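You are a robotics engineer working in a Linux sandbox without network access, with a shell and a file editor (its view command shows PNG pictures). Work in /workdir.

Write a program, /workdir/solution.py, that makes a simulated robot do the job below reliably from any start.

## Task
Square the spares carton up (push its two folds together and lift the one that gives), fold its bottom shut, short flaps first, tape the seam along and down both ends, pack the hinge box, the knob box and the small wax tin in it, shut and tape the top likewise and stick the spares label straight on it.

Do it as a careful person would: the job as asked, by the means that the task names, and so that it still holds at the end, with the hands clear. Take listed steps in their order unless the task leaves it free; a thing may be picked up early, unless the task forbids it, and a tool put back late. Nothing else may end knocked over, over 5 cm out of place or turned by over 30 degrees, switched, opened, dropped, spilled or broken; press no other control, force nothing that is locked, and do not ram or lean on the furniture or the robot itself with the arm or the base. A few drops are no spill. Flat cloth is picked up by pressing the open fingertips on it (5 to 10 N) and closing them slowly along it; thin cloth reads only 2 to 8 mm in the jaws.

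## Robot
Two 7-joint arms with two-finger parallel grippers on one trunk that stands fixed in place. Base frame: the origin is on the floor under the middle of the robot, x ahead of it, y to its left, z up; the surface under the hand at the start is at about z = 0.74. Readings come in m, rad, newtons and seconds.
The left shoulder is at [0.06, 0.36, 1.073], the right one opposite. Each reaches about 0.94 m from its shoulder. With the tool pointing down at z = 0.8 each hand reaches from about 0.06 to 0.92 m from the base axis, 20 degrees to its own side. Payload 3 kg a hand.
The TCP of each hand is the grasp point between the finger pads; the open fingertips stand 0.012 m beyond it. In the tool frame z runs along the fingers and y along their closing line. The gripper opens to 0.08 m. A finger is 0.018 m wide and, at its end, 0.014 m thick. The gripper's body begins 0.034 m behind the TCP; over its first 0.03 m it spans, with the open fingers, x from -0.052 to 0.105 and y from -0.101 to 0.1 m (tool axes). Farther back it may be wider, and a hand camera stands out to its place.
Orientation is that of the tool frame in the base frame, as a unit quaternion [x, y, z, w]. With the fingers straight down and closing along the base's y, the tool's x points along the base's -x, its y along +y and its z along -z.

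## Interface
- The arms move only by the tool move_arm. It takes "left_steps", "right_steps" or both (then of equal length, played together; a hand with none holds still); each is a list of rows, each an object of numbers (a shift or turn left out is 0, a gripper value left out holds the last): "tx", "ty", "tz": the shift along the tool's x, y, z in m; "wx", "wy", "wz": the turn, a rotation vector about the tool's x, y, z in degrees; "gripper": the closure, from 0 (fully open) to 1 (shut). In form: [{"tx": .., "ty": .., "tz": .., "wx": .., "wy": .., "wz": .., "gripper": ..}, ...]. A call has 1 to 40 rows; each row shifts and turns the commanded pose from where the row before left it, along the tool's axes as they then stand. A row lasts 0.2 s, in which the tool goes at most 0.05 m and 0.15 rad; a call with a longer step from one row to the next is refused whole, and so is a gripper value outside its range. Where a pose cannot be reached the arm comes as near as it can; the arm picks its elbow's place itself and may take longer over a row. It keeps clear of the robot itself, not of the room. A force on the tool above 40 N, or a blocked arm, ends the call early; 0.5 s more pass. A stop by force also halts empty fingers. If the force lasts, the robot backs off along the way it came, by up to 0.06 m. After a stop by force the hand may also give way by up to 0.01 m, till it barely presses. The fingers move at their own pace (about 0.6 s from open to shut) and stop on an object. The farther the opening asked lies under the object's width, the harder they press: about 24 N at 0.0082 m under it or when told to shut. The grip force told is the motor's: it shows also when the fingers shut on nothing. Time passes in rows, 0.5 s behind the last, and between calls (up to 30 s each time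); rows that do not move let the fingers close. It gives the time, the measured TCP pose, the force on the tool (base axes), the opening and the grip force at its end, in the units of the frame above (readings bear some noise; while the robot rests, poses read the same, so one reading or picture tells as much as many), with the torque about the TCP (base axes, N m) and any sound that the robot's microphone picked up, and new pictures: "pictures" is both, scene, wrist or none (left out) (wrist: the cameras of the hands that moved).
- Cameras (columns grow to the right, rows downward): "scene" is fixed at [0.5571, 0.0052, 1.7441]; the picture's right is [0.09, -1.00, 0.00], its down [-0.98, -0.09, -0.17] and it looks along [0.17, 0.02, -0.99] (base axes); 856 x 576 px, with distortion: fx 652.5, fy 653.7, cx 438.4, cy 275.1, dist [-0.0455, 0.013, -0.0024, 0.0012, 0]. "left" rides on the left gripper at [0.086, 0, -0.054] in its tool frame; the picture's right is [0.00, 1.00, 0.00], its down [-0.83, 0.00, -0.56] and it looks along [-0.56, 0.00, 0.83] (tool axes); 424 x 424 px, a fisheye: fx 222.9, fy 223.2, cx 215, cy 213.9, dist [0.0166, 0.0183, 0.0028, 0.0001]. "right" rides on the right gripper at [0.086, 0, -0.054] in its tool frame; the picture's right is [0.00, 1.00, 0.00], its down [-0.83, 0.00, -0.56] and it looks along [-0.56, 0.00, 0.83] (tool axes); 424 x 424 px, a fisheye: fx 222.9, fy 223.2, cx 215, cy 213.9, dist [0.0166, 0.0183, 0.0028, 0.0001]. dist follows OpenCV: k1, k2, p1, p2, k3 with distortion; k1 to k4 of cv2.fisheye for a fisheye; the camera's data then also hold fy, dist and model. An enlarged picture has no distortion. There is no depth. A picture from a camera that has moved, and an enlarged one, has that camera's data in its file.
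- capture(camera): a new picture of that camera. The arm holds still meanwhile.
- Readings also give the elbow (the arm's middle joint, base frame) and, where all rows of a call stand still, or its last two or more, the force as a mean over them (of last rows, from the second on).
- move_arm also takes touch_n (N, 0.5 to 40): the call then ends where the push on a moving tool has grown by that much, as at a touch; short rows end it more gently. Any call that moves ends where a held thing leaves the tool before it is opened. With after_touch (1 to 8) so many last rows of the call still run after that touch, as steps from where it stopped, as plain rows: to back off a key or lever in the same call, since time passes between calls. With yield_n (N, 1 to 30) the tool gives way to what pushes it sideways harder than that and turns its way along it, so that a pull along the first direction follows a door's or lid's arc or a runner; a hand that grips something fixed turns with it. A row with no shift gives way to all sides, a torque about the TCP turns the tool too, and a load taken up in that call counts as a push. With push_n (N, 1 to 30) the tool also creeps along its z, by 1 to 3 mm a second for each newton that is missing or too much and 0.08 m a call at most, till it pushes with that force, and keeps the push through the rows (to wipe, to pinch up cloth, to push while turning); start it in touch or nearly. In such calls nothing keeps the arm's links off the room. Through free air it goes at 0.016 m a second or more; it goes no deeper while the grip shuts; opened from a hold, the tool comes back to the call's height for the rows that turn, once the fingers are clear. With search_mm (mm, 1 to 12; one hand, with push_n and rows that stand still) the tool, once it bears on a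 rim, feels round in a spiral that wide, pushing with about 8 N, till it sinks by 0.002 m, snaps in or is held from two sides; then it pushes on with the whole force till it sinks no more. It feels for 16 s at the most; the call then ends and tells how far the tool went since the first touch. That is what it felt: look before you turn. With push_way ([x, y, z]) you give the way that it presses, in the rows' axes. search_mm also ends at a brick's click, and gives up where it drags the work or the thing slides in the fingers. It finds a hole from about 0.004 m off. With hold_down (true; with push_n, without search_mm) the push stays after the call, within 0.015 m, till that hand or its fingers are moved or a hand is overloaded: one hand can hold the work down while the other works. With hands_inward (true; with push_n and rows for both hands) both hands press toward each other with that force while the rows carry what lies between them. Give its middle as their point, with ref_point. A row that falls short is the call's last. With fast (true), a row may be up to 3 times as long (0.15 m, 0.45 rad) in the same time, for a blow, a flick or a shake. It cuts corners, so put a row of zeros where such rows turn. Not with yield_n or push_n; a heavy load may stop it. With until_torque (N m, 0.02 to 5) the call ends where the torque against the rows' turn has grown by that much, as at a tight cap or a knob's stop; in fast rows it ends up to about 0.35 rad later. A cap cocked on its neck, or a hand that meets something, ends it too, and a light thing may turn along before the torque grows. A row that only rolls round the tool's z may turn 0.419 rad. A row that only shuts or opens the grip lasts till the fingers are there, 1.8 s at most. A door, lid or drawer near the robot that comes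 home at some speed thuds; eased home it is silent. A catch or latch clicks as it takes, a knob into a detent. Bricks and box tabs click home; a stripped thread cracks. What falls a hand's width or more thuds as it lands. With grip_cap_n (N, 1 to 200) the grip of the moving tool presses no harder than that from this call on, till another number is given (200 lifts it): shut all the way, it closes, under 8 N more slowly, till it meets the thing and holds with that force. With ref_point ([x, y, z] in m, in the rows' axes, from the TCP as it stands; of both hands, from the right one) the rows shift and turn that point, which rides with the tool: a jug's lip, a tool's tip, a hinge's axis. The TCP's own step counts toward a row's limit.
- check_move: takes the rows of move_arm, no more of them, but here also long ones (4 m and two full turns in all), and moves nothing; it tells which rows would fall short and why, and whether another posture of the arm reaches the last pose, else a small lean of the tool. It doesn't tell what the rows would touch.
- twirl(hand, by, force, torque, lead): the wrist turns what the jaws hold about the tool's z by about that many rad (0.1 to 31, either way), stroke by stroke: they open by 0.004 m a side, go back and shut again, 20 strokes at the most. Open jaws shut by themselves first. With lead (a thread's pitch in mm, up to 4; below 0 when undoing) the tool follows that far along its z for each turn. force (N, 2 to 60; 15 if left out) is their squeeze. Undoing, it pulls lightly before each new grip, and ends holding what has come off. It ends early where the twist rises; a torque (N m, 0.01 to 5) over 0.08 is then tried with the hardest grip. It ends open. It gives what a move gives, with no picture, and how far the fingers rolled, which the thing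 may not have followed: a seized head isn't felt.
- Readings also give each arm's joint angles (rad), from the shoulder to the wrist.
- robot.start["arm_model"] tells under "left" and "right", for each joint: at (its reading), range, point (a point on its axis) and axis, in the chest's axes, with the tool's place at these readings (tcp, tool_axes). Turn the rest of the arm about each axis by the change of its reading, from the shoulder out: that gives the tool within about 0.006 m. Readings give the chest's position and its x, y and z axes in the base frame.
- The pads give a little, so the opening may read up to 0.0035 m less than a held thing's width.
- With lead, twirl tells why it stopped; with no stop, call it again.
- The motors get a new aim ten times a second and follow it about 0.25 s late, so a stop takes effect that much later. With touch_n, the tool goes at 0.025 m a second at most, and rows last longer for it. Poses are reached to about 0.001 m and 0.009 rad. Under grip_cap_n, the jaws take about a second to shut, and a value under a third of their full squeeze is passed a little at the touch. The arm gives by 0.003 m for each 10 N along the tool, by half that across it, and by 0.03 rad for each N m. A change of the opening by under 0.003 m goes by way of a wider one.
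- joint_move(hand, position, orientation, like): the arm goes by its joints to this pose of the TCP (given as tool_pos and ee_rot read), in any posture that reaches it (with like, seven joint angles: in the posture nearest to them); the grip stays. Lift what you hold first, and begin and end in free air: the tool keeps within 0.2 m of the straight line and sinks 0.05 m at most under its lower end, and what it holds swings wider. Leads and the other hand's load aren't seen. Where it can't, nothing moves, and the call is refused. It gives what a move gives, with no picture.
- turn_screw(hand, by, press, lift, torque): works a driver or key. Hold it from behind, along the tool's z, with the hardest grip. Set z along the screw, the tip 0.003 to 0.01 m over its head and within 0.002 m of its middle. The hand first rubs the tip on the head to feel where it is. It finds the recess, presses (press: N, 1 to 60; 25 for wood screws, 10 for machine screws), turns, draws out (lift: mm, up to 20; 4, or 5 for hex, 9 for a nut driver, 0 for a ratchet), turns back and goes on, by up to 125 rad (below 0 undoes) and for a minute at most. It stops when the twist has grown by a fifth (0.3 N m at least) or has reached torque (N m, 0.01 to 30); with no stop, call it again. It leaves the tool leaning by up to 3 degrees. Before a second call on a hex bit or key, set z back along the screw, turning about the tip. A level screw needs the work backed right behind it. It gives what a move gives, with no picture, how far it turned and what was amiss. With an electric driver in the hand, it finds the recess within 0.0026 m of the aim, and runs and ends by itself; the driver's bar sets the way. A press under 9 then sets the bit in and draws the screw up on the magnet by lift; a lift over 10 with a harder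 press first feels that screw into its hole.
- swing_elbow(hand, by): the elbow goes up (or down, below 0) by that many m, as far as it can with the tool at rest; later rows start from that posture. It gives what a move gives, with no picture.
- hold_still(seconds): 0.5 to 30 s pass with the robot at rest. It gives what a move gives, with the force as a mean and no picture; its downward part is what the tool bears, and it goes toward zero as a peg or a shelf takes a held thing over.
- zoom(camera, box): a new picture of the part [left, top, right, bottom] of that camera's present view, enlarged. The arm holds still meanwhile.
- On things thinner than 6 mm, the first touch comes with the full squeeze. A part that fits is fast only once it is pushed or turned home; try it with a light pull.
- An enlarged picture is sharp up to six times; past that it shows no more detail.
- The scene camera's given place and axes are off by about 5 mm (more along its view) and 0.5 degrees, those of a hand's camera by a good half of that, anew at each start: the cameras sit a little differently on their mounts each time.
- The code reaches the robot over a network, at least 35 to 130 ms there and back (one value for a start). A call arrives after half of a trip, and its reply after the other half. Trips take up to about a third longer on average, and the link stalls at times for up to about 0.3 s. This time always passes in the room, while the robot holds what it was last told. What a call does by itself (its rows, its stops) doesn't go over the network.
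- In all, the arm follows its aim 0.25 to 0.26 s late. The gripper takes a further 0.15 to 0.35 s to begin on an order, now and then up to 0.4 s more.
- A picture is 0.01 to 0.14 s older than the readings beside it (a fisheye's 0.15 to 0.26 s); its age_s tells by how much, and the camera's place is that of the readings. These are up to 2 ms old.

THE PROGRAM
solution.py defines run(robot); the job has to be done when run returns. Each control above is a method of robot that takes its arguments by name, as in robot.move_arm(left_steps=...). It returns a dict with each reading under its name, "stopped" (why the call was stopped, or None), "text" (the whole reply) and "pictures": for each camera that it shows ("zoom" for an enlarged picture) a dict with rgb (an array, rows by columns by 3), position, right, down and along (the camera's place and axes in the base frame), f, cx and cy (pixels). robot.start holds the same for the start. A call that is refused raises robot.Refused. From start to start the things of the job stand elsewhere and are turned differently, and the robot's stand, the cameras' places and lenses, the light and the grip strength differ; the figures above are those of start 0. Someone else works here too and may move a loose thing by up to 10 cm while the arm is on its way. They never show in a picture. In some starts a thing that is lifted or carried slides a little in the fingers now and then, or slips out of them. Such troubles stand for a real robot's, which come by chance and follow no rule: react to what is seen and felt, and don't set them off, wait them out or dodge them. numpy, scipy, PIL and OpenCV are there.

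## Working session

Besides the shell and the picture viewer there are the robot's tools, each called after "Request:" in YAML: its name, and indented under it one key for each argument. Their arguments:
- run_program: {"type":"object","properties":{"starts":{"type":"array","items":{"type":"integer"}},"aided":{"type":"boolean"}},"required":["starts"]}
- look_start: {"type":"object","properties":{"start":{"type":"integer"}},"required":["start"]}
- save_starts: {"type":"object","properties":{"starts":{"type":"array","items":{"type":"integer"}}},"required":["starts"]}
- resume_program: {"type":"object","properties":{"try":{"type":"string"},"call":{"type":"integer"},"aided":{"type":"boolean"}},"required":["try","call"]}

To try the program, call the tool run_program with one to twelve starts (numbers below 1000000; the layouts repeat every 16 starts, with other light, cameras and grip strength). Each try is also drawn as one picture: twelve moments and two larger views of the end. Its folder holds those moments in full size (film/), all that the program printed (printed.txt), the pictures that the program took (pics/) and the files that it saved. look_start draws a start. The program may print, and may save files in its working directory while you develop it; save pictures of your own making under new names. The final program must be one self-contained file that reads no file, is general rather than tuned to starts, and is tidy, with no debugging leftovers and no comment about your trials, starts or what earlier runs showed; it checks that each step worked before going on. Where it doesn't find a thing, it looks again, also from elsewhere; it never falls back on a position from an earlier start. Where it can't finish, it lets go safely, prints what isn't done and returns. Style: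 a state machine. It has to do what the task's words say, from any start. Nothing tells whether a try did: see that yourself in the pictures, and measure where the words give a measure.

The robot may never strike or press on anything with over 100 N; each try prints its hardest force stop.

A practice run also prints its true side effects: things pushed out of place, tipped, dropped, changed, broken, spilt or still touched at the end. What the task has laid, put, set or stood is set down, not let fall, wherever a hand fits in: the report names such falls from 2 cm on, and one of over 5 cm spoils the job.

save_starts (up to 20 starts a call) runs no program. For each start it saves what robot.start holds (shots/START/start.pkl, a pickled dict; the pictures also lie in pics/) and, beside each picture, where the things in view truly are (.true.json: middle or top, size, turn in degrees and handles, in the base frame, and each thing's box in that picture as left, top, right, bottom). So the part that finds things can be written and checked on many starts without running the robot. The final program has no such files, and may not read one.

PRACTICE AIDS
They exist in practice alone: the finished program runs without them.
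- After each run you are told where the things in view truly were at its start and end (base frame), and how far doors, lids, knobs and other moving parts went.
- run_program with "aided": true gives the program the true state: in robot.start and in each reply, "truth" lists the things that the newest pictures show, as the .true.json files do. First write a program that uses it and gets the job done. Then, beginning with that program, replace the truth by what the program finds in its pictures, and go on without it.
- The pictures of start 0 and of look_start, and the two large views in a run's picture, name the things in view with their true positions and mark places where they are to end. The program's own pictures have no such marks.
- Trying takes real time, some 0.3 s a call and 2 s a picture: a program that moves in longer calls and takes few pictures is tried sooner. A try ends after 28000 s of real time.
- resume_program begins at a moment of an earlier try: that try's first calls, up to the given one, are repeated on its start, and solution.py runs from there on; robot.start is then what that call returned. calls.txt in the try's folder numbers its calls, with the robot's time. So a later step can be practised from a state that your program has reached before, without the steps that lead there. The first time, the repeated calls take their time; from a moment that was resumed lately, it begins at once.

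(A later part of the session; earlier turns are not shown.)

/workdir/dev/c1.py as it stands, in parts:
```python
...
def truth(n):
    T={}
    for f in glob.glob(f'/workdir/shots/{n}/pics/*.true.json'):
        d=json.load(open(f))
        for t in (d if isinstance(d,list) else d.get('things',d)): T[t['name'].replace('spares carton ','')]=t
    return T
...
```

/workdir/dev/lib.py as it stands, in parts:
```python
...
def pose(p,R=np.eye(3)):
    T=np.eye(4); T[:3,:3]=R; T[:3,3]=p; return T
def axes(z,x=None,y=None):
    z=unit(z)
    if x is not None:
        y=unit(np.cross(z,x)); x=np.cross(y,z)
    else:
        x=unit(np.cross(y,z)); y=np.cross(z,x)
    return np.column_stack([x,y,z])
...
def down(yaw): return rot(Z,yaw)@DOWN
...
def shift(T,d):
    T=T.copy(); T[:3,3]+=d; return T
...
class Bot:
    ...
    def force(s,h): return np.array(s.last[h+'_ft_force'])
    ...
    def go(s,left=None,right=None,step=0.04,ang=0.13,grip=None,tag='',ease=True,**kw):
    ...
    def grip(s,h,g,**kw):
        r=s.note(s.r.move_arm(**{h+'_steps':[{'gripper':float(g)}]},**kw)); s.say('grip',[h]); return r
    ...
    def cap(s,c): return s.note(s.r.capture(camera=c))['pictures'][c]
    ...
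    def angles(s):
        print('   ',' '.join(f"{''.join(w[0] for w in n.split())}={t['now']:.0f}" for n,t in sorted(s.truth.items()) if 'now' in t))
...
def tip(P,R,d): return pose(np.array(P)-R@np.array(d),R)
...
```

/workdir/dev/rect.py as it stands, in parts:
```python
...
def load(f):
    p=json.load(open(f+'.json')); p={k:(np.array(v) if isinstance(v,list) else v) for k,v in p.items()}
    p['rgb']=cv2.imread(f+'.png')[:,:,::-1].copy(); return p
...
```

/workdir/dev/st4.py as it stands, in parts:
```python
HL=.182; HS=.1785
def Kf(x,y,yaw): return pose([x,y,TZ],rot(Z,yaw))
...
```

```bash
cd /workdir/dev; cat lib.py; cat st2.py; cat st3.py; cat st4.py; cat e9.py
```

```text
import numpy as np, cv2, time
from scipy.spatial.transform import Rotation as Rot
np.set_printoptions(precision=4,suppress=True,linewidth=160)
X,Y,Z=np.eye(3)
def unit(v):
    v=np.asarray(v,float); return v/np.linalg.norm(v)
def rot(axis,deg): return Rot.from_rotvec(unit(axis)*np.radians(deg)).as_matrix()
def pose(p,R=np.eye(3)):
    T=np.eye(4); T[:3,:3]=R; T[:3,3]=p; return T
def axes(z,x=None,y=None):
    z=unit(z)
    if x is not None:
        y=unit(np.cross(z,x)); x=np.cross(y,z)
    else:
        x=unit(np.cross(y,z)); y=np.cross(z,x)
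    return np.column_stack([x,y,z])
DOWN=axes(-Z,x=-X)
def down(yaw): return rot(Z,yaw)@DOWN
inv=np.linalg.inv
def app(T,p): return np.asarray(p,float)@T[:3,:3].T+T[:3,3]
def shift(T,d):
    T=T.copy(); T[:3,3]+=d; return T
def turn(T,c,axis,deg):
    R=rot(axis,deg); return pose(c+R@(T[:3,3]-c),R@T[:3,:3])
def rv(R): return Rot.from_matrix(R).as_rotvec()
def blend(A,B,s):
    return pose(A[:3,3]+s*(B[:3,3]-A[:3,3]),A[:3,:3]@Rot.from_rotvec(s*rv(A[:3,:3].T@B[:3,:3])).as_matrix())
def nsteps(A,B,step,ang):
    return max(np.linalg.norm(B[:3,3]-A[:3,3])/step,np.linalg.norm(rv(A[:3,:3].T@B[:3,:3]))/ang)
class Bot:
    def __init__(s,robot):
        s.r=robot; s.last=robot.start if 'left_tool_pos' in robot.start else robot.hold_still(seconds=.5); s.cmd={h:s.meas(h) for h in ('left','right')}; s.truth={}; s.note(robot.start); s.n=0; s.verbose=True
    def note(s,r):
        for t in r.get('truth') or []: s.truth[t['name'].replace('spares carton ','')]=t
        if 'left_tool_pos' in r: s.last=r
        return r
    def meas(s,h): return pose(s.last[h+'_tool_pos'],Rot.from_quat(s.last[h+'_ee_rot']).as_matrix())
    def force(s,h): return np.array(s.last[h+'_ft_force'])
    def rows(s,A,Ts):
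        out=[]
        for B in Ts:
            D=inv(A)@B; w=np.degrees(rv(D[:3,:3])); t=D[:3,3]
            out.append(dict(tx=float(t[0]),ty=float(t[1]),tz=float(t[2]),wx=float(w[0]),wy=float(w[1]),wz=float(w[2]))); A=B
        return out
    def go(s,left=None,right=None,step=0.04,ang=0.13,grip=None,tag='',ease=True,**kw):
        W={h:([w] if isinstance(w,np.ndarray) else list(w)) for h,w in (('left',left),('right',right)) if w is not None}
        n=max(map(len,W.values()))
        for h in W: W[h]=[s.cmd[h]]+W[h]+[W[h][-1]]*(n-len(W[h]))
        ks=np.r_[0,np.cumsum([max(1e-6,max(nsteps(W[h][i],W[h][i+1],step,ang) for h in W)) for i in range(n)])]
        tot=ks[-1]
        if ease and tot>.3:
            k=int(np.ceil(max(tot-1.3,0))); w=np.array([.6]+[1.]*k+[.5,.2]); ts=np.cumsum(w)/w.sum()*tot
        else:
            k=max(1,int(np.ceil(tot-1e-4))); ts=np.arange(1,k+1)/k*tot
        P={h:[] for h in W}
        for t in ts:
            i=min(max(np.searchsorted(ks,t-1e-9)-1,0),n-1)
            for h in W: P[h].append(blend(W[h][i],W[h][i+1],min(1,(t-ks[i])/(ks[i+1]-ks[i]))))
        N=len(next(iter(P.values())))
        for a in range(0,N,40):
            args={}
            for h in P:
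                rows=s.rows(s.cmd[h],P[h][a:a+40])
                g=grip.get(h) if isinstance(grip,dict) else grip
                if g is not None and a==0: rows[0]['gripper']=float(g)
                args[h+'_steps']=rows
            r=s.note(s.r.move_arm(**args,**kw)); s.n+=1
            for h in P: s.cmd[h]=P[h][a:a+40][-1]
            bad=[h for h in P if np.linalg.norm(s.meas(h)[:3,3]-s.cmd[h][:3,3])>.006+.0008*np.linalg.norm(s.force(h)) or np.linalg.norm(rv(s.meas(h)[:3,:3].T@s.cmd[h][:3,:3]))>.07]
            if s.verbose or bad or r['stopped']: s.say(tag,P)
            for h in bad: print('  RESYNC',h,np.round(r[h+'_joint angles'],2)); s.cmd[h]=s.meas(h)
            if r['stopped'] or 'push_n' in kw or 'yield_n' in kw:
                for h in P: s.cmd[h]=s.meas(h)
            if r['stopped']: break
        return r
    def say(s,tag,hs=('left','right')):
        r=s.last; t=f"[{r['time']:.0f}] {tag}"
        for h in hs:
            M=s.meas(h); e=(M[:3,3]-s.cmd[h][:3,3])*1000; ea=np.degrees(np.linalg.norm(rv(M[:3,:3].T@s.cmd[h][:3,:3])))
            t+=f" {h[0]}:{M[:3,3].round(3)} e{e.round(0)} {ea:.1f}d F{s.force(h).round(1)} w{r[h+'_grip_width']*1000:.1f}"
        if r['stopped']: t+=' STOP '+str(r['stopped'])[11:75]
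        ex=[k for k in r if k not in ('stopped','text','pictures','truth','time','chest position','chest axes') and not k.startswith(('left','right','stop','hardest'))]
        for k in ex: t+=f" {k}={r[k]}"
        print(' '.join(t.split()))
    def still(s,h=('left','right'),n=3,tag='still',**kw):
        if isinstance(h,str): h=[h]
        r=s.note(s.r.move_arm(**{k+'_steps':[{}]*n for k in h},**kw))
        if tag: s.say(tag,h)
        return r
    def grip(s,h,g,**kw):
        r=s.note(s.r.move_arm(**{h+'_steps':[{'gripper':float(g)}]},**kw)); s.say('grip',[h]); return r
    def jm(s,h,T,like=None):
        kw={} if like is None else {'like':[float(x) for x in like]}
        r=s.note(s.r.joint_move(hand=h,position=[float(x) for x in T[:3,3]],orientation=[float(x) for x in Rot.from_matrix(T[:3,:3]).as_quat()],**kw))
        s.cmd[h]=T; s.say('jm',[h]); return r
    def cap(s,c): return s.note(s.r.capture(camera=c))['pictures'][c]
    def zoom(s,c,box): return s.note(s.r.zoom(camera=c,box=[int(x) for x in box]))['pictures']['zoom']
    def cam(s,c):
        p=dict(s.r.start['pictures'][c]) if c in s.r.start.get('pictures',{}) else None
        if p is None or c!='scene': 
            if not hasattr(s,'cams'): s.cams={}
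            if c=='scene':
                if c not in s.cams: s.cams[c]=s.cap(c)
                return s.cams[c]
            T=s.meas(c); R=T[:3,:3]
            p=dict(position=app(T,[.086,0,-.054]),right=R@Y,down=R@[-.8264,0,-.5631],along=R@[-.5631,0,.8264],f=222.9,fy=222.9,cx=212,cy=212,dist=[.0166,.0183,0,0],model='fisheye',rgb=np.zeros((424,424,3)))
        return p
    def peek(s,c,P,rad):
        p=s.cam(c); u=project(p,np.array([P]))[0]; r=p['f']*rad/np.linalg.norm(P-np.array(p['position']))
        H,Wd=p['rgb'].shape[:2]
        return s.zoom(c,[max(0,u[0]-r),max(0,u[1]-r),min(Wd-1,u[0]+r),min(H-1,u[1]+r)])
    def angles(s):
        print('   ',' '.join(f"{''.join(w[0] for w in n.split())}={t['now']:.0f}" for n,t in sorted(s.truth.items()) if 'now' in t))
def project(p,P):
    P=np.asarray(P,float); d=P-p['position']
    x,y,z=d@p['right'],d@p['down'],d@p['along']
    k=p.get('dist'); m=p.get('model')
    if m=='fisheye':
        r=np.hypot(x,y)+1e-12; th=np.arctan2(r,z); t2=th*th
        td=th*(1+t2*(k[0]+t2*(k[1]+t2*(k[2]+t2*k[3])))); a,b=x/r*td,y/r*td
    else:
        a,b=x/z,y/z
        if k is not None:
            r2=a*a+b*b; g=1+r2*(k[0]+r2*(k[1]+r2*k[4]))
            a,b=a*g+2*k[2]*a*b+k[3]*(r2+2*a*a),b*g+k[2]*(r2+2*b*b)+2*k[3]*a*b
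    return np.stack([p['cx']+p['f']*a,p['cy']+p.get('fy',p['f'])*b],-1)

def tip(P,R,d): return pose(np.array(P)-R@np.array(d),R)
def look(b,c='scene'):
    b.cap(c); b.angles()
ROLLER=np.array([.141,-.05,0])
def gunpose(P,al,s=-X):
    a=np.radians(al); u=-s*np.cos(a)-Z*np.sin(a); v=Z*np.cos(a)-s*np.sin(a)
    R=np.column_stack([u,v,np.cross(u,v)]); return pose(np.array(P)-R@ROLLER,R)
def eye(P,d,dist,x=Z):
    Rc=axes(d,x=x); R=Rc@rot(Y,34.27); return pose(np.array(P)-unit(d)*dist-R@[.086,0,-.054],R)
TZ=.74; XC=.645
def drag(b,c,yaw,yc):
    F=pose(c,rot(Z,yaw)); G=pose([XC,yc,c[2]])
    L=pose([0,.11,.012],down(90)); R=pose([0,-.11,.012],down(-90))
    L=pose([0,.135,.012],down(90)); R=pose([0,-.135,.012],down(-90))
    up=[0,0,.03]
    b.go(left=shift(F@L,up),right=shift(F@R,up),grip=.5)
    b.go(left=shift(F@L,[0,0,-.006]),right=shift(F@R,[0,0,-.003]),step=.008,tag='press')
    b.go(left=shift(G@L,[0,0,-.006]),right=shift(G@R,[0,0,-.003]),step=.012,tag='drag')
    b.go(left=shift(G@L,up),right=shift(G@R,up),step=.02)
def edge(s,P,t): return tip(P,rot(X,-s*t)@down(90*s),[.009,0,.012])
def folds(yb,g,be,p=0,dz=0):
    B=np.array([XC,yb,TZ+.004+dz]); g,be=np.radians([g,be])
    A=B+.22*np.array([0,np.cos(g),np.sin(g)]); C=B+.16*np.array([0,-np.cos(be),np.sin(be)]); u=unit(C-A)
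    return A+p*u,C-p*u
def open_up(b,yc):
    A=np.array([XC,yc+.19,TZ+.003]); C=np.array([XC,yc-.19,TZ+.0095])
    b.go(left=edge(1,A+[0,.012,.035],5),right=edge(-1,C+[0,-.012,.035],7),grip=.5)
    b.go(left=edge(1,A+[0,.012,0],5),right=edge(-1,C+[0,-.012,0],7),step=.008,tag='down')
    b.go(left=edge(1,A+[0,-.012,0],5),right=edge(-1,C+[0,.012,0],7),step=.004,tag='squeeze')
    b.go(left=edge(1,A+[0,-.013,.03],5),right=edge(-1,C+[0,.012,0],7),step=.004,tag='pop'); look(b)
    def seq(rows,tag):
        W=[(folds(yc+dy,g,be,p),tl,tr) for dy,g,be,p,tl,tr in rows]
        b.go(left=[edge(1,w[0][0],w[1]) for w in W],right=[edge(-1,w[0][1],w[2]) for w in W],step=.014,tag=tag); look(b)
    seq([(-.03,11,6,.007,5,12),(-.02,16,12,.005,8,20),(0,24,18,.004,12,28),(.03,32,23,.003,16,35)],'55')
    seq([(.05,42,27,.002,20,40),(.08,54,31,.002,20,45),(.11,67,35,.002,20,50),(.14,79,39,.002,20,54)],'118')
    seq([(.14,79,be,.001,20,54) for be in (30,20,10)],'lower')
    A,C=folds(yc+.14,79,10)
    b.go(left=edge(1,A+[0,.06,0],20),step=.008,tag='left off'); look(b)
    b.go(right=edge(-1,C+[0,-.04,0],54),step=.006,tag='right off'); look(b); print(b.truth['inside'],b.truth['back wall'])
def open_up(b,yc,top=(62,58),hold=0):
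    A=np.array([XC,yc+.19,TZ+.003]); C=np.array([XC,yc-.19,TZ+.0095])
    b.verbose=False
    b.go(left=edge(1,A+[0,.012,.035],5),right=edge(-1,C+[0,-.012,.035],7),grip=.5)
    b.go(left=edge(1,A+[0,.012,0],5),right=edge(-1,C+[0,-.012,0],7),step=.008,tag='down')
    b.go(left=edge(1,A+[0,-.012,0],5),right=edge(-1,C+[0,.012,0],7),step=.004,tag='squeeze')
    b.go(left=edge(1,A+[0,-.013,.03],5),right=edge(-1,C+[0,.012,0],7),step=.004,tag='pop')
    b.verbose=True
    def seq(rows,tag):
        W=[(folds(yc+dy,g,be,p),tl,tr) for dy,g,be,p,tl,tr in rows]
        b.go(left=[edge(1,w[0][0],w[1]) for w in W],right=[edge(-1,w[0][1],w[2]) for w in W],step=.014,tag=tag); look(b)
    g,be=top
    seq([(-.03,11,6,.007,5,12),(-.03,15,13,.005,10,20),(-.03,21,21,.004,16,28),(-.03,28,28,.003,22,35),(-.03,36,35,.002,28,40),(-.03,45,43,.002,33,44),(-.03,54,50,.002,38,45),(-.03,g,be,.002,45,45)],'top')
    for k in range(hold): b.note(b.r.hold_still(seconds=3)); b.say('hold')
    seq([(-.04,50,52,.001,35,45),(-.06,35,50,.001,28,45)],'85'); b.note(b.r.hold_still(seconds=1.5)); b.say('hold')
    seq([(-.08,20,50,.001,24,45),(-.09,5,50,.001,22,45)],'lower')
    A,C=folds(yc-.09,5,50)
    b.go(right=edge(-1,C+[0,-.06,-.01],45),step=.008,tag='right off'); look(b)
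    b.go(left=edge(1,A+[0,.03,0],22),step=.008,tag='left off')
    b.go(left=pose([.6,yc+.3,1.05],down(90)),right=pose([.55,yc-.25,1.0],down(-90))); look(b)
def stand(b):
    t=b.truth['back bottom flap']; H=np.array([XC+.0,t['centre'][1],t['centre'][2]]); H[0]=t['pivot'][0]; E=H-.08*X; print(t)
    def hand(p): return rot(Y,p-90)@down(-90)
    R=hand(45); zt=R[:,2]; up=np.array([zt[0],0,-zt[2]])
    G=pose(E+.013*zt+.022*up,R)
    b.go(right=[shift(G,[-.06,0,.08]),shift(G,[-.06,0,0])],grip=.3); b.go(right=G,step=.015,tag='in')
    b.grip('right',1); look(b)
    F=np.array([H[0]+.18,H[1],TZ])
    def at(a):
        R=hand(45+a/2); return pose(F+rot(Y,a)@(H-F)-.14*a/90*X-.067*R[:,2],R)
    b.go(right=[at(a) for a in (0,10,20,30,45)],step=.02,tag='45'); look(b)
    b.go(right=[at(a) for a in (60,75,90)],step=.02,tag='90'); look(b)
    b.grip('right',.3); look(b)
    b.go(right=shift(at(90),[0,0,.08])); look(b)
def run(robot):
    b=Bot(robot); i=b.truth['inside']; R=rot(Z,i['yaw']+90); c=np.array(i['top'])+R@[0,-.08,0]; c[2]=.7525
    yc=c[1]+.025; b.verbose=False
    drag(b,c,i['yaw']+90,yc)
    if yc>0: open_up(b,yc,hold=4)
    else: open_up(b,yc,top=(70,70))
    stand(b)
HL=.182; HS=.1785
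def Kf(x,y,yaw): return pose([x,y,TZ],rot(Z,yaw))
def hold(be,xh=0,hl=HL):
    R=rot(X,be)@DOWN; return pose(np.array([xh,-.0818,hl])-.062*R[:,2],R)
def pusher(th,ph,r,s=.10,t=25,end=1,hs=HS,off=0):
    th,ph=np.radians([th,ph]); w=np.array([np.cos(th),np.sin(th),0]); n=end*np.array([np.sin(th),-np.cos(th),0])
    Q=np.array([.11*end,-.08,hs])+s*w+r*(np.cos(ph)*Z-np.sin(ph)*n)+(.0035+off)*(np.cos(ph)*n+np.sin(ph)*Z)
    t=np.radians(t); R=axes(-Z*np.cos(t)-n*np.sin(t),x=w); sg=-np.sign(R[:,1]@n)
    return tip(Q,R,[0,sg*.054,.012])
def stand(b,K):
    t=b.truth['back bottom flap']; H=np.array([t['pivot'][0],t['centre'][1],t['centre'][2]]); E=H-.08*X
    def hand(p): return rot(Y,p-90)@down(90)
    R=hand(45); zt=R[:,2]; up=np.array([-zt[2],0,zt[0]])
    G=pose(E+.018*zt+.022*up,R)
    b.go(right=[shift(G,[-.06,0,.08]),shift(G,[-.06,0,0])],grip=.3); b.go(right=G,step=.015,tag='in')
    b.grip('right',1)
    F=np.array([H[0]+.181,H[1],TZ]); dx=K[0,3]+.08-(F[0]+H[2]-TZ)
    def at(a):
        R=hand(45+a/2); return pose(F+rot(Y,a)@(H-F)+dx*a/90*X-.062*R[:,2],R)
    b.go(right=[at(a) for a in (0,10,20,30,45,60,75,90)],step=.025,tag='90')
def pusher2(th,ph,r,e,end,t=35,hs=HS,off=0,cam=1):
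    th,ph=np.radians([th,ph]); w=np.array([np.cos(th),np.sin(th),0]); n=end*np.array([np.sin(th),-np.cos(th),0])
    Q=np.array([.11*end,0,hs])+end*e*w+r*(np.cos(ph)*Z-np.sin(ph)*n)+(.0035+off)*(np.cos(ph)*n+np.sin(ph)*Z)
    t=np.radians(t); R=axes(-Z*np.cos(t)-n*np.sin(t),x=w); sg=-np.sign(R[:,1]@n)
    return tip(Q,R,[0,sg*.054,.012])
def tube(b):
    b.cap('scene'); b.angles(); T=b.truth; a,c=np.array(T['left wall']['centre']),np.array(T['right wall']['centre']); d=a-c; m=(a+c)/2
    print('   centre',m,'yaw %.1f'%np.degrees(np.arctan2(d[1],d[0])))
    return Kf(m[0],m[1],np.degrees(np.arctan2(d[1],d[0]))),T['left wall']['now']
def run(robot):
    b=Bot(robot); G=b.cmd['right']
    b.go(right=shift(G,[-.01,.06,.004]),step=.015); b.grip('right',.4); b.go(right=[shift(b.cmd['right'],[-.02,-.01,.045]),pose([.6,-.3,1.06],down(0))])
    K,th0=tube(b)
    def both(th,ph,r,off=0): return K@pusher2(th,ph,r,.01,1,off=off),K@pusher2(th,ph,r,.01,-1,off=off)
    L,R=both(th0,0,.055,.02)
    b.go(left=[shift(L,[0,0,.05]),L],right=[shift(R,[0,0,.05]),R],grip=0,tag='P')
    for rows in ([(th0,0,.055),(th0+3,10,.055)],[(th0+10,20,.055)],[(78,32,.055)],[(85,45,.055)],[(88,60,.053)],[(90,75,.05)],[(90,90,.048)],[(90,105,.048),(90,118,.05)]):
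        W=[both(*x) for x in rows]
        r=b.go(left=[w[0] for w in W],right=[w[1] for w in W],step=.008,tag=str(rows[-1])); tube(b)
        if b.force('left')[2]>25 or b.force('right')[2]>25 or r['stopped']: b.cap('left'); return
    b.cap('left')
    W=[both(90,ph,.048) for ph in (105,90,70)]; W.append([shift(w,[0,0,.06]) for w in W[-1]])
    b.go(left=[w[0] for w in W],right=[w[1] for w in W],step=.012,tag='off'); tube(b)
    b.note(robot.hold_still(seconds=3)); tube(b); b.cap('left')
```

```bash
cd /workdir; cat runs/016_start3/calls.txt | cut -c1-150; ls runs/016_start3 runs/016_start3/pics; cat runs/016_start3/printed.txt | tail -50
```

```text
1 3.5 s move_arm
2 5.4 s move_arm
3 6.8 s move_arm
4 8.1 s move_arm
5 9.5 s move_arm
6 11.4 s move_arm
7 13.6 s move_arm
8 16.1 s move_arm
9 20.5 s move_arm
10 20.6 s capture
11 23.2 s move_arm
12 23.2 s capture
13 25.3 s hold_still
14 27.9 s move_arm
15 27.9 s capture
16 30.5 s move_arm
17 30.6 s capture
18 32.4 s move_arm
19 34.9 s move_arm
20 35.0 s capture
21 35.1 s capture
22 38.5 s move_arm
23 42.5 s move_arm
24 44.2 s move_arm
25 45.6 s move_arm
26 48.5 s move_arm
27 50.3 s move_arm
28 51.9 s move_arm
29 55.4 s move_arm
30 55.5 s capture
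31 58.1 s move_arm
32 59.9 s move_arm
33 59.9 s capture
34 61.3 s move_arm
35 61.4 s capture
36 62.7 s move_arm
37 62.8 s capture
38 64.2 s move_arm
39 64.3 s capture
40 65.7 s move_arm
41 65.8 s capture
42 67.2 s move_arm
43 67.2 s capture
44 68.6 s move_arm
45 68.7 s capture
46 70.3 s move_arm
47 70.3 s capture
48 70.4 s capture
49 73.2 s move_arm
50 73.2 s capture
51 76.8 s hold_still
52 76.9 s capture
53 76.9 s capture
runs/016_start3:
calls.txt
film
film.png
pics
printed.txt
solution.py

runs/016_start3/pics:
041_scene.json
041_scene.png
044_scene.json
044_scene.png
046_scene.json
046_scene.png
048_scene.json
048_scene.png
050_scene.json
050_scene.png
052_scene.json
052_scene.png
054_scene.json
054_scene.png
056_scene.json
056_scene.png
058_scene.json
058_scene.png
059_left.json
059_left.png
061_scene.json
061_scene.png
063_scene.json
063_scene.png
064_left.json
064_left.png
[50] r:[ 0.71 -0.064 0.986] e[ 1. -1. -4.] 0.5d F[ 1.3 -1.1 1.9] w3.1
[52] grip r:[ 0.71 -0.064 0.986] e[ 1. -0. -4.] 0.9d F[0.6 0.5 0.5] w48.2
[55] r:[ 0.602 -0.299 1.06 ] e[ 2. 1. -0.] 0.6d F[0.1 0.2 0.1] w48.2
    bbf=-9 btf=0 bw=119 fbf=0 ftf=2 lbf=0 ltf=-1 lw=61 rbf=-0 rtf=1 rw=61
   centre [ 0.643  -0.0285  0.871 ] yaw 87.4
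[58] P l:[0.678 0.152 0.95 ] e[-1. 2. -2.] 0.3d F[-0.7 -1.8 -0.7] w79.9 r:[ 0.608 -0.21 0.951] e[ 1. -3. -2.] 0.8d F[0.5 0.2 0.2] w79.6
[60] (63.9, 10, 0.055) l:[0.662 0.127 0.95 ] e[ 1. 1. -2.] 0.4d F[1. 3.2 0.9] w79.7 r:[ 0.626 -0.186 0.95 ] e[ 1. -3. -2.] 0.8d F[-0.6 -3.7 0.7] w79.7
    bbf=-9 btf=0 bw=116 fbf=-1 ftf=1 lbf=8 ltf=-1 lw=64 rbf=8 rtf=1 rw=64
   centre [ 0.6425 -0.0285  0.871 ] yaw 87.7
[61] (70.9, 20, 0.055) l:[0.653 0.12 0.95 ] e[ 1. 2. -1.] 0.4d F[0.1 4.7 0.9] w79.5 r:[ 0.636 -0.18 0.948] e[ 2. -5. -2.] 0.5d F[ 0.1 -5.7 -0.2] w79.6
    bbf=-9 btf=1 bw=106 fbf=-2 ftf=1 lbf=14 ltf=-1 lw=74 rbf=17 rtf=1 rw=74
   centre [ 0.6425 -0.031   0.872 ] yaw 88.7
[63] (78, 32, 0.055) l:[0.646 0.109 0.944] e[ 1. 1. -2.] 0.2d F[0.2 5.7 0.2] w79.5 r:[ 0.644 -0.169 0.944] e[ 3. -4. -2.] 0.7d F[ 0.3 -6.6 -0.5] w79.6
    bbf=-9 btf=1 bw=98 fbf=-2 ftf=1 lbf=29 ltf=-1 lw=82 rbf=30 rtf=1 rw=82
   centre [ 0.6435 -0.03    0.872 ] yaw 89.2
[64] (85, 45, 0.055) l:[0.641 0.1 0.938] e[ 1. 3. -1.] 0.1d F[-1.2 6. 0.9] w79.5 r:[ 0.649 -0.159 0.938] e[ 3. -4. -1.] 0.6d F[ 0.8 -6.5 0.8] w79.6
    bbf=-9 btf=1 bw=94 fbf=-2 ftf=1 lbf=43 ltf=-1 lw=86 rbf=41 rtf=1 rw=86
   centre [ 0.6435 -0.028   0.872 ] yaw 88.7
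[66] (88, 60, 0.053) l:[0.639 0.09 0.928] e[1. 1. 1.] 0.4d F[-0.1 3.6 4. ] w79.9 r:[ 0.649 -0.15 0.928] e[ 1. -3. 1.] 0.6d F[ 2.4 -2.7 5. ] w80.0
    bbf=-9 btf=-0 bw=92 fbf=-2 ftf=2 lbf=58 ltf=-1 lw=88 rbf=58 rtf=1 rw=88
   centre [ 0.6425 -0.029   0.871 ] yaw 88.2
[67] (90, 75, 0.05) l:[0.639 0.085 0.915] e[ 0. -1. 1.] 0.5d F[-1.6 1. 4.3] w79.9 r:[ 0.649 -0.145 0.916] e[ 1. -3. 2.] 0.2d F[ 2.1 -0.4 6.5] w80.0
    bbf=-9 btf=-0 bw=92 fbf=-2 ftf=2 lbf=78 ltf=-1 lw=88 rbf=76 rtf=1 rw=88
   centre [ 0.6425 -0.029   0.871 ] yaw 87.7
[69] (90, 90, 0.048) l:[0.638 0.084 0.902] e[ 0. -1. 1.] 0.5d F[-1.4 -2.2 4.4] w79.9 r:[ 0.649 -0.144 0.901] e[ 1. -2. 0.] 0.3d F[2.1 0.7 4.6] w80.0
    bbf=-9 btf=-1 bw=92 fbf=-2 ftf=2 lbf=96 ltf=-1 lw=88 rbf=99 rtf=1 rw=88
   centre [ 0.6425 -0.029   0.871 ] yaw 87.7
[70] (90, 118, 0.05) l:[0.638 0.087 0.878] e[-0. -0. 1.] 0.4d F[ 0.4 -1.1 3.9] w79.9 r:[ 0.649 -0.146 0.877] e[ 1. -2. 0.] 0.4d F[0.6 0.3 2.7] w80.0
    bbf=-9 btf=-1 bw=92 fbf=-2 ftf=2 lbf=129 ltf=-1 lw=88 rbf=131 rtf=1 rw=88
   centre [ 0.6425 -0.029   0.871 ] yaw 87.7
[73] off l:[0.639 0.088 0.976] e[ 0. -1. -2.] 0.3d F[-0.8 0.2 0. ] w79.9 r:[ 0.648 -0.148 0.975] e[ 0. -2. -2.] 0.6d F[ 0.3 -0.4 -0.4] w80.0
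    bbf=-9 btf=-0 bw=93 fbf=-1 ftf=1 lbf=67 ltf=-1 lw=87 rbf=69 rtf=1 rw=87
   centre [ 0.642  -0.0305  0.871 ] yaw 87.4
    bbf=-9 btf=-0 bw=93 fbf=-1 ftf=1 lbf=67 ltf=-1 lw=87 rbf=69 rtf=1 rw=87
   centre [ 0.642  -0.0305  0.871 ] yaw 87.4
```

View /workdir/start0/pics/000_scene.png

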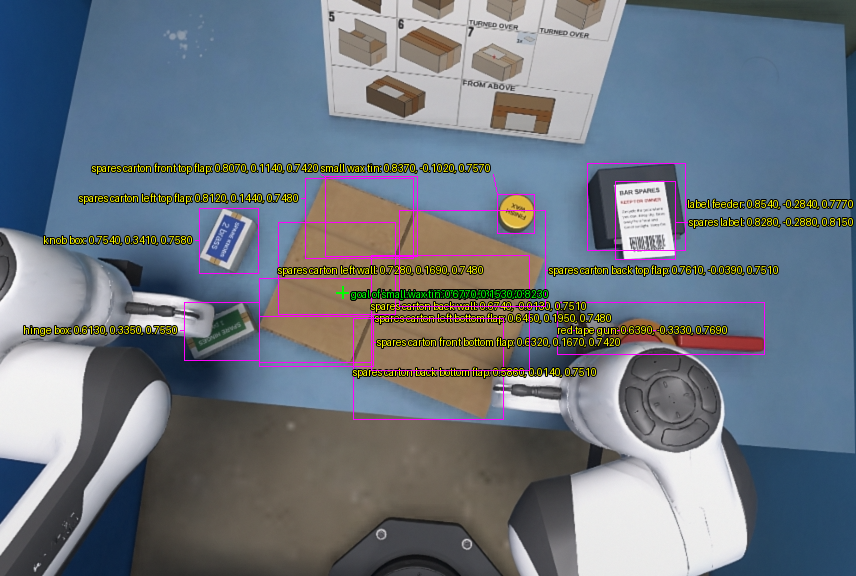

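```bash
cd /workdir; cat dev/mont.py; cat dev/mk.sh; cat dev/kin.py; cat dev/k3.py; python3 dev/mont.py 016_start3 2 700 '06[34]*'
```

```text
import sys,glob,os
from PIL import Image,ImageDraw
# usage: mont.py [run] [cols] [width] [pattern] [from] [to]
a=sys.argv[1:]
run=sorted(glob.glob('/workdir/runs/*'))[-1] if not a or a[0]=='-' else glob.glob(f'/workdir/runs/{int(a[0]):03d}_*')[0]
cols=int(a[1]) if len(a)>1 else 3; w=int(a[2]) if len(a)>2 else 500
pat=a[3] if len(a)>3 else ''
fs=[f for f in sorted(glob.glob(run+f'/pics/*{pat}*.png')) if not os.path.basename(f).startswith('000')]
if len(a)>4: fs=fs[int(a[4]):int(a[5]) if len(a)>5 else None]
ims=[Image.open(f).convert('RGB') for f in fs]
ims=[i.resize((w,int(i.height*w/i.width)),Image.LANCZOS) for i in ims]
rows=[ims[i:i+cols] for i in range(0,len(ims),cols)]
W=Image.new('RGB',(w*min(cols,len(ims)),sum(max(i.height for i in r) for r in rows)))
y=0;k=0
for r in rows:
    for j,i in enumerate(r):
        ImageDraw.Draw(i).text((3,3),os.path.basename(fs[k])[:-4],fill=(255,255,0)); k+=1
        W.paste(i,(j*w,y))
    y+=max(i.height for i in r)
W.save('/workdir/pics/m.png'); print(run,len(fs),W.size)
#!/bin/bash
cd /workdir/dev; cat lib.py "$@" > ../solution.py
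import pickle,numpy as np
from lib import *
_st=pickle.load(open('/workdir/shots/0/start.pkl','rb'))
def K(a): return np.array([[0,-a[2],a[1]],[a[2],0,-a[0]],[-a[1],a[0],0]])
class Kin:
    def __init__(s,h,st=_st):
        m=st['arm_model'][h]; s.at=np.array(m['at']); s.lo,s.hi=np.array(m['range']).T
        s.P=np.array(m['point'])+st['chest position']; s.A=np.array([unit(a) for a in m['axis']])
        s.T=pose(np.array(m['tcp'])+st['chest position'],Rot.from_matrix(np.array(m['tool_axes']).T).as_matrix())
        s.K=[K(a) for a in s.A]; s.K2=[k@k for k in s.K]
    def fk(s,q):
        R=np.eye(3); t=np.zeros(3); P=[];A=[]
        for i in range(7):
            P.append(R@s.P[i]+t); A.append(R@s.A[i]); d=q[i]-s.at[i]
            Ri=np.eye(3)+np.sin(d)*s.K[i]+(1-np.cos(d))*s.K2[i]
            t=t+R@(s.P[i]-Ri@s.P[i]); R=R@Ri
        return pose(t,R)@s.T,np.array(P),np.array(A)
    def ik(s,T,q,it=60,null=.25):
        q=np.array(q,float); mid=(s.lo+s.hi)/2; half=(s.hi-s.lo)/2
        for i in range(it):
            F,P,A=s.fk(q); e=np.r_[T[:3,3]-F[:3,3],.3*rv(T[:3,:3]@F[:3,:3].T)]
            J=np.vstack([np.cross(A,F[:3,3]-P).T,.3*A.T]); Ji=J.T@inv(J@J.T+1e-4*np.eye(6))
            g=-((q-mid)/half)**5*null*(i<it-6)
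            dq=Ji@e+(np.eye(7)-Ji@J)@g; dq*=min(1,.3/(np.abs(dq).max()+1e-9)); q=np.clip(q+dq,s.lo,s.hi)
        return q,np.linalg.norm(e)
    def margin(s,q): return np.minimum(q-s.lo,s.hi-q)
    def path(s,Ts,q=None,show=True,names=None):
        q=s.at if q is None else q; prev=s.fk(q)[0]; worst=9; err=0
        for k,T in enumerate(Ts):
            n=int(nsteps(prev,T,.05,.2))+1; em=0
            for j in range(n): q,e=s.ik(blend(prev,T,(j+1)/n),q,14); em=max(em,e)
            q,e=s.ik(T,q,25); prev=T; m=s.margin(q); worst=min(worst,m.min()); err=max(err,e)
            if show: print(names[k] if names else k,T[:3,3].round(2),'q',q.round(2),'m%.2f j%d e%.3f/%.3f'%(m.min(),m.argmin()+1,e,em),'elbow',s.fk(q)[1][3].round(2))
        return q,worst,err
from kin import *
kl=Kin('left'); kr=Kin('right')
def sq(s,c,rho,tau,half=.0835):
    # s=+1 left; rho=0: camera up; tilt tau towards the camera side
    R=rot(Y,rho)@rot(X,s*tau)@axes(-s*Y,x=Z)
    return tip(np.array(c)+[0,s*half,0],R,[.009*np.sign(tau),0,.012])
for yc in (-.14,.2):
  for s,k in ((1,kl),(-1,kr)):
    print('stand',yc,s)
    k.path([pose([.64,yc+s*.15,1.0],down(90*s)),sq(s,[.64,yc,.89],-90,22),sq(s,[.62,yc,.96],-45,22),sq(s,[.64,yc*.6,.87],0,22)])
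for yc in (-.08,.1):
  for s,k in ((1,kl),(-1,kr)):
   for d in (-1,1):
    print('flip',yc,s,d)
    k.path([pose([.64,yc+s*.15,1.0],down(90*s)),sq(s,[.64,yc,1.0],0,22,.15),sq(s,[.64,yc,1.0],d*90,0,.15),sq(s,[.64,yc,.85],d*180,-35),sq(s,[.62,yc,.94],d*180,0),sq(s,[.62,yc,.94],d*90,0),sq(s,[.62,yc,.94],0,0),sq(s,[.64,yc,.815],0,22)])Traceback (most recent call last):
  File "/workdir/dev/mont.py", line 5, in <module>
    run=sorted(glob.glob('/workdir/runs/*'))[-1] if not a or a[0]=='-' else glob.glob(f'/workdir/runs/{int(a[0]):03d}_*')[0]
                                                                                                       ~~~^^^^^^
ValueError: invalid literal for int() with base 10: '016_start3'
```

View /workdir/runs/016_start3/pics/063_scene.png

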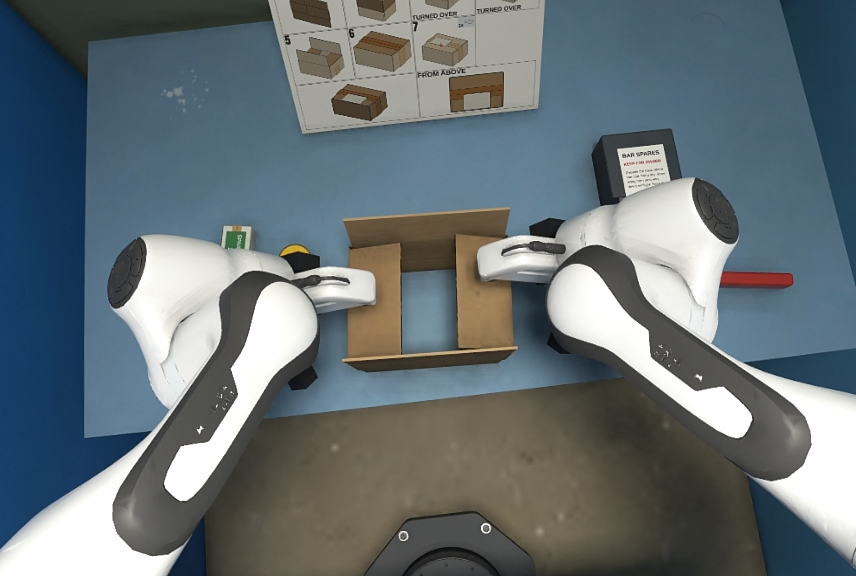

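```bash
cd /workdir; ls pics runs/007_start3/pics runs/008_start3/pics runs/009_start3/pics | grep -v json | tr '\n' ' '; cat dev/e5.py | head -50; cat shots/3/*scene*.true.json 2>/dev/null | head -c 1500; ls shots/3 shots/3/*
```

```text
pics: all0.png all1.png m.png  runs/007_start3/pics: 000_left.png 000_right.png 000_scene.png 005_right.png 008_right.png 014_right.png 015_left.png  runs/008_start3/pics: 016_left.png 022_zoom.png 030_zoom.png 034_zoom.png 037_zoom.png 041_zoom.png 045_zoom.png 048_zoom.png  runs/009_start3/pics: 017_left.png 027_zoom.png 036_zoom.png 045_zoom.png 054_zoom.png def run(robot):
    b=Bot(robot)
    H=pose([-.036,-.017,0],axes(-Z,x=-X))
    def G(x,z,al): return gunpose([x,-.12,z],al)@H
    def pk(x=.75,z=.78): b.peek('left',np.array([x,-.12,z]),.09)
    def st(): b.still('right',4); print('   M',b.last['right_moment'])
    b.go(left=eye([.74,-.12,.8],[-.2,-1,-.8],.33),step=.02)
    for al,dz in ((90,.007),(120,.005),(20,.004),(60,.007)):
        print('AL',al)
        b.verbose=False
        b.go(right=[G(.74,.80,al),G(.74,.77,al)],step=.02)
        b.verbose=True
        b.go(right=G(.74,.755,al),step=.002,touch_n=2,tag='touch')
        z=app(b.cmd['right']@inv(H),ROLLER)[2]-dz; print('z',z)
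        b.go(right=G(.74,z,al),step=.002); b.still('right',8)
        b.go(right=G(.69,z,al),step=.005,tag='drag')
        b.go(right=G(.68,.79,al),step=.005,tag='up'); pk(.70)
shots/3/start.pkl

shots/3:
pics
start.pkl

shots/3/pics:
000_left.json
000_left.png
000_left.true.json
000_right.json
000_right.png
000_right.true.json
000_scene.json
000_scene.png
000_scene.true.json
```

```bash
cd /workdir; python3 dev/mont.py 8 4 420 ''; cat dev/e3.py | head -40
```

```text
/workdir/runs/008_start3 8 (1680, 840)
def run(robot):
    b=Bot(robot); print(list(robot.start))
    A=np.array([.7,.21,.74]); C=np.array([.7,-.17,.74])
    RL=rot(X,-7)@down(90); RR=rot(X,7)@down(-90)
    L=tip(A+[0,.008,.0025],RL,[.009,0,.012]); R=tip(C+[0,-.008,.01],RR,[.009,0,.012])
    b.cmd=dict(left=shift(L,[0,-.022,0]),right=shift(R,[0,.022,0.02]))
    def Cp(th,pre=0.):
        t=np.radians(th); return tip([.7,-.01-.16*np.cos(t)-.0035*np.sin(t)+pre,.7435+.16*np.sin(t)-.004],RR,[.009,0,.012])
    def Lp(tl,pre): return tip(A+[0,-pre,.001+.018*np.sin(np.radians(tl))],rot(X,-tl)@down(90),[-.009,0,.012])
    L0=shift(L,[0,-.008-.004,0])
    for th in (15,25,35,45):
        b.go(left=L0,right=Cp(th,.004),step=.006,tag=f'arc{th}'); b.still(); look(b)
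    for th in (35,25,15):
        b.go(left=L0,right=shift(Cp(th,.0),[0,-.003,0]),step=.006,tag=f'arc{th}'); b.still(); look(b)
    b.go(right=shift(b.cmd['right'],[0,-.02,0.0]),step=.006); look(b)
    robot.hold_still(seconds=5); look(b)
```

View /workdir/pics/m.png

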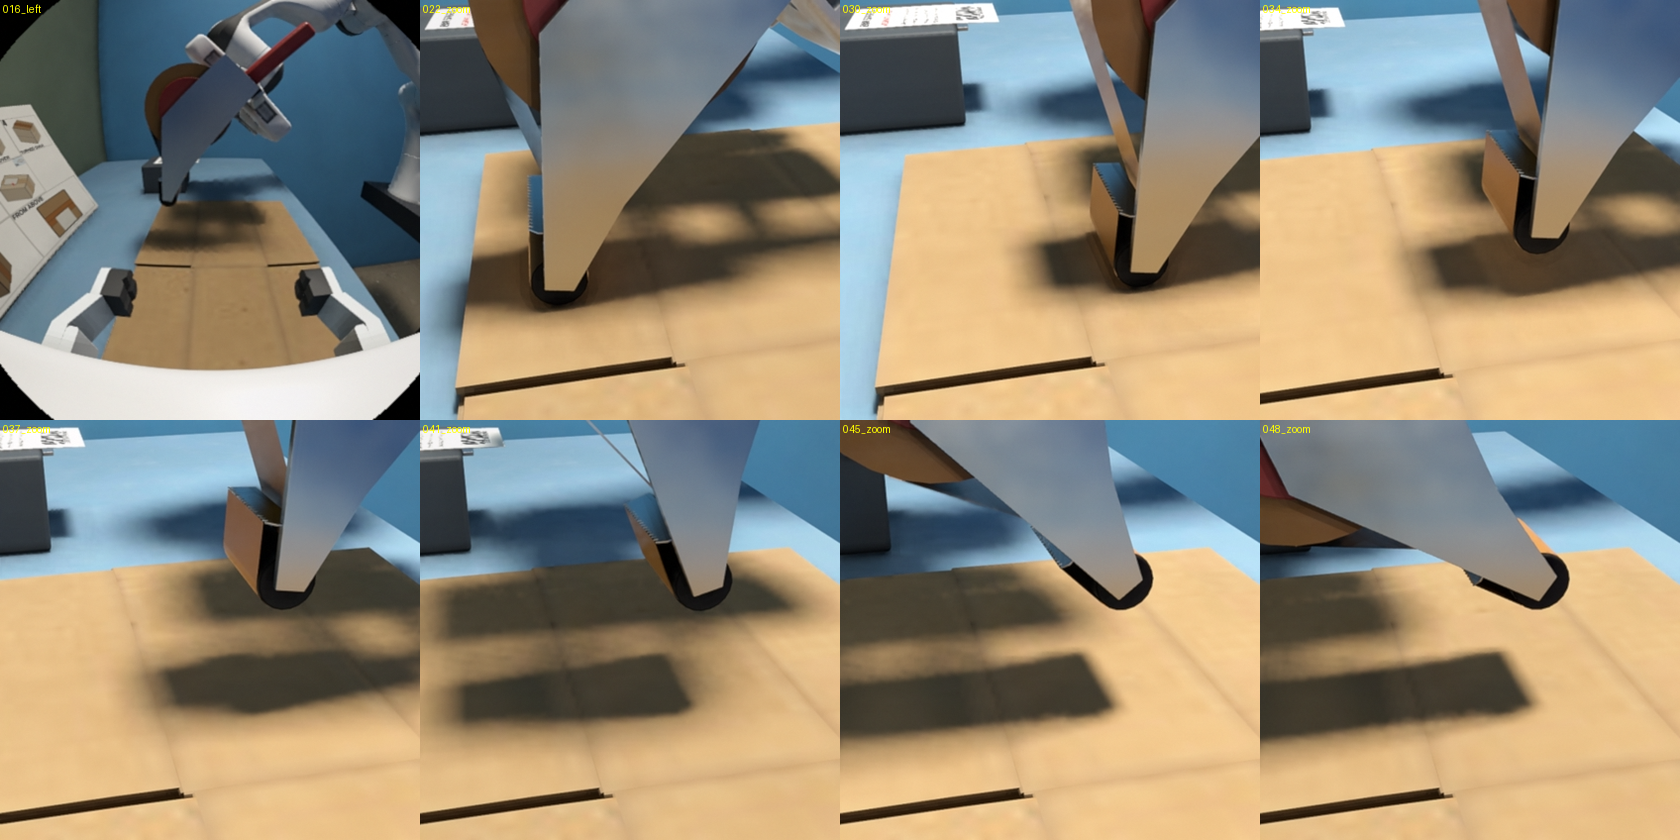

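```bash
cd /workdir/dev; grep -n -i gun e*.py st*.py | head; python3 -c "
import json
for t in json.load(open('../shots/3/pics/000_scene.true.json')) if isinstance(json.load(open('../shots/3/pics/000_scene.true.json')),list) else json.load(open('../shots/3/pics/000_scene.true.json')).values():
    print(t)
" | cut -c1-400; sed -n 1,25p ../runs/007_start3/solution.py >/dev/null; tail -22 ../runs/007_start3/solution.py
```

```text
e1.py:3:    g=b.truth['red tape gun']; c=np.array(g['centre']); print(g)
e1.py:4:    # camera straight down over the gun
e4.py:6:    b.go(right=shift(T,[0,0,.06]),step=.006); b.still('right',5); print(b.last['right_moment']); b.cap('right'); print(b.truth['red tape gun'])
e4.py:8:    b.go(right=gunpose([.78,-.12,.83],45)@H,left=eye([.72,-.12,.8],[0,-1,-.5],.33),step=.03,ang=.1); b.still('right',5); print(b.last['right_moment']); b.cap('right'); print(b.truth['red tape gun']); print(gunpose([.78,-.12,.83],45))
e5.py:4:    def G(x,z,al): return gunpose([x,-.12,z],al)@H
0.0
[{'name': 'hinge box', 'centre': [0.779, 0.282, 0.755], 'size': [0.1, 0.048, 0.03], 'yaw': 172.0, 'tilt': 0, 'foot_top_z': [0.74, 0.77], 'box': [217, 225, 256, 288]}, {'name': 'spares carton inside', 'top': [0.655, 0.0, 0.823], 'size': [0.208, 0.148], 'yaw': -90.0}, {'name': 'knob box', 'centre': [0.597, 0.29, 0.758], 'size': [0.085, 0.052, 0.036], 'yaw': -70.0, 'tilt': 0, 'foot_top_z': [0.74, 0.7
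            r2=a*a+b*b; g=1+r2*(k[0]+r2*(k[1]+r2*k[4]))
            a,b=a*g+2*k[2]*a*b+k[3]*(r2+2*a*a),b*g+k[2]*(r2+2*b*b)+2*k[3]*a*b
    return np.stack([p['cx']+p['f']*a,p['cy']+p.get('fy',p['f'])*b],-1)

def tip(P,R,d): return pose(np.array(P)-R@np.array(d),R)
def look(b,c='scene'):
    b.cap(c); b.angles()
ROLLER=np.array([.141,-.05,0])
def gunpose(P,al,s=-X):
    a=np.radians(al); u=-s*np.cos(a)-Z*np.sin(a); v=Z*np.cos(a)-s*np.sin(a)
    R=np.column_stack([u,v,np.cross(u,v)]); return pose(np.array(P)-R@ROLLER,R)
def eye(P,d,dist,x=Z):
    Rc=axes(d,x=x); R=Rc@rot(Y,34.27); return pose(np.array(P)-unit(d)*dist-R@[.086,0,-.054],R)
def run(robot):
    b=Bot(robot)
    G0=pose([.635,-.466,.769],rot(Z,82)); H=pose([-.036,-.0135,0],axes(-Z,x=-X)); T=G0@H
    b.go(right=shift(T,[0,0,.06]),grip=.4); b.go(right=[shift(T,[0,0,.005]),T,T],step=.015)
    b.grip('right',1); print(b.last['right_grip_force'],b.last['right_moment']); b.cap('right')
    b.go(right=shift(T,[0,0,.06]),step=.006); b.still('right',5); print(b.last['right_moment']); b.cap('right'); print(b.truth['red tape gun'])
    b.go(right=shift(T,[0,0,.2]),step=.02)
    b.go(right=gunpose([.78,-.12,.83],45)@H,left=eye([.72,-.12,.8],[0,-1,-.5],.33),step=.03,ang=.1); b.still('right',5); print(b.last['right_moment']); b.cap('right'); print(b.truth['red tape gun']); print(gunpose([.78,-.12,.83],45))
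    b.cap('left')
```

```bash
cd /workdir/dev; cat > st5.py <<'EOF'
def pusher(K,half,hz,ph,r,end,t=35,off=0):
    ph=np.radians(ph); n=end*Y
    Q=half*n+hz*Z+r*(np.cos(ph)*Z-np.sin(ph)*n)+(.0035+off)*(np.cos(ph)*n+np.sin(ph)*Z)
    t=np.radians(t); R=axes(-Z*np.cos(t)-n*np.sin(t),x=-X); sg=-np.sign(R[:,1]@n)
    return K@tip(Q,R,[0,sg*.054,.012])
def tube(b):
    b.cap('scene'); b.angles(); T=b.truth; a,c=np.array(T['left wall']['centre']),np.array(T['right wall']['centre']); d=a-c; m=(a+c)/2
    yaw=(np.degrees(np.arctan2(d[1],d[0]))+45)%180-45
    print('   centre',m,'yaw %.1f'%yaw)
    return Kf(m[0],m[1],yaw)
EOF
cat > e10.py <<'EOF'
def run(robot):
    b=Bot(robot)
    b.go(left=pose([.6,.3,1.08],down(0)),right=pose([.58,-.2,1.08],down(0)),grip=.5)
    K=tube(b); y0=np.degrees(np.arctan2(K[1,0],K[0,0]))
    P=pose([0,.082,.247],down(-180))
    b.go(right=[shift(K@P,[0,0,.06])]); b.go(right=K@P,step=.015); b.grip('right',1)
    G=[Kf(*((1-s)*K[:2,3]+s*np.array([.64,-.03])),y0+s*(180-y0))@P for s in np.linspace(0,1,7)[1:]]
    b.go(right=G,step=.02,tag='yaw'); b.grip('right',.5); b.go(right=shift(G[-1],[0,0,.06]))
    K=tube(b)
    def both(ph,r,off=0): return [pusher(K,.08,HL,ph,r,e,off=off) for e in (1,-1)]
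    L,R=both(0,.055,.025)
    b.go(left=[shift(L,[0,0,.05]),L],right=[shift(R,[0,0,.05]),R],grip=0,tag='P')
    for rows in ([(0,.055),(15,.055),(30,.055)],[(45,.055)],[(55,.055)],[(65,.053)],[(75,.05)],[(83,.048)],[(88,.048)]):
        W=[both(*x) for x in rows]
        r=b.go(left=[w[0] for w in W],right=[w[1] for w in W],step=.008,tag=str(rows[-1])); tube(b)
        if b.force('left')[2]>22 or b.force('right')[2]>22 or r['stopped']: b.cap('left'); return
    b.cap('left')
    W=[both(ph,.048) for ph in (75,60)]; W.append([shift(w,[0,0,.06]) for w in W[-1]])
    b.go(left=[w[0] for w in W],right=[w[1] for w in W],step=.012,tag='off'); tube(b)
    b.cap('left'); print(b.truth['red tape gun'])
EOF
./mk.sh st4.py st5.py e10.py
```

```text
(no output)
```

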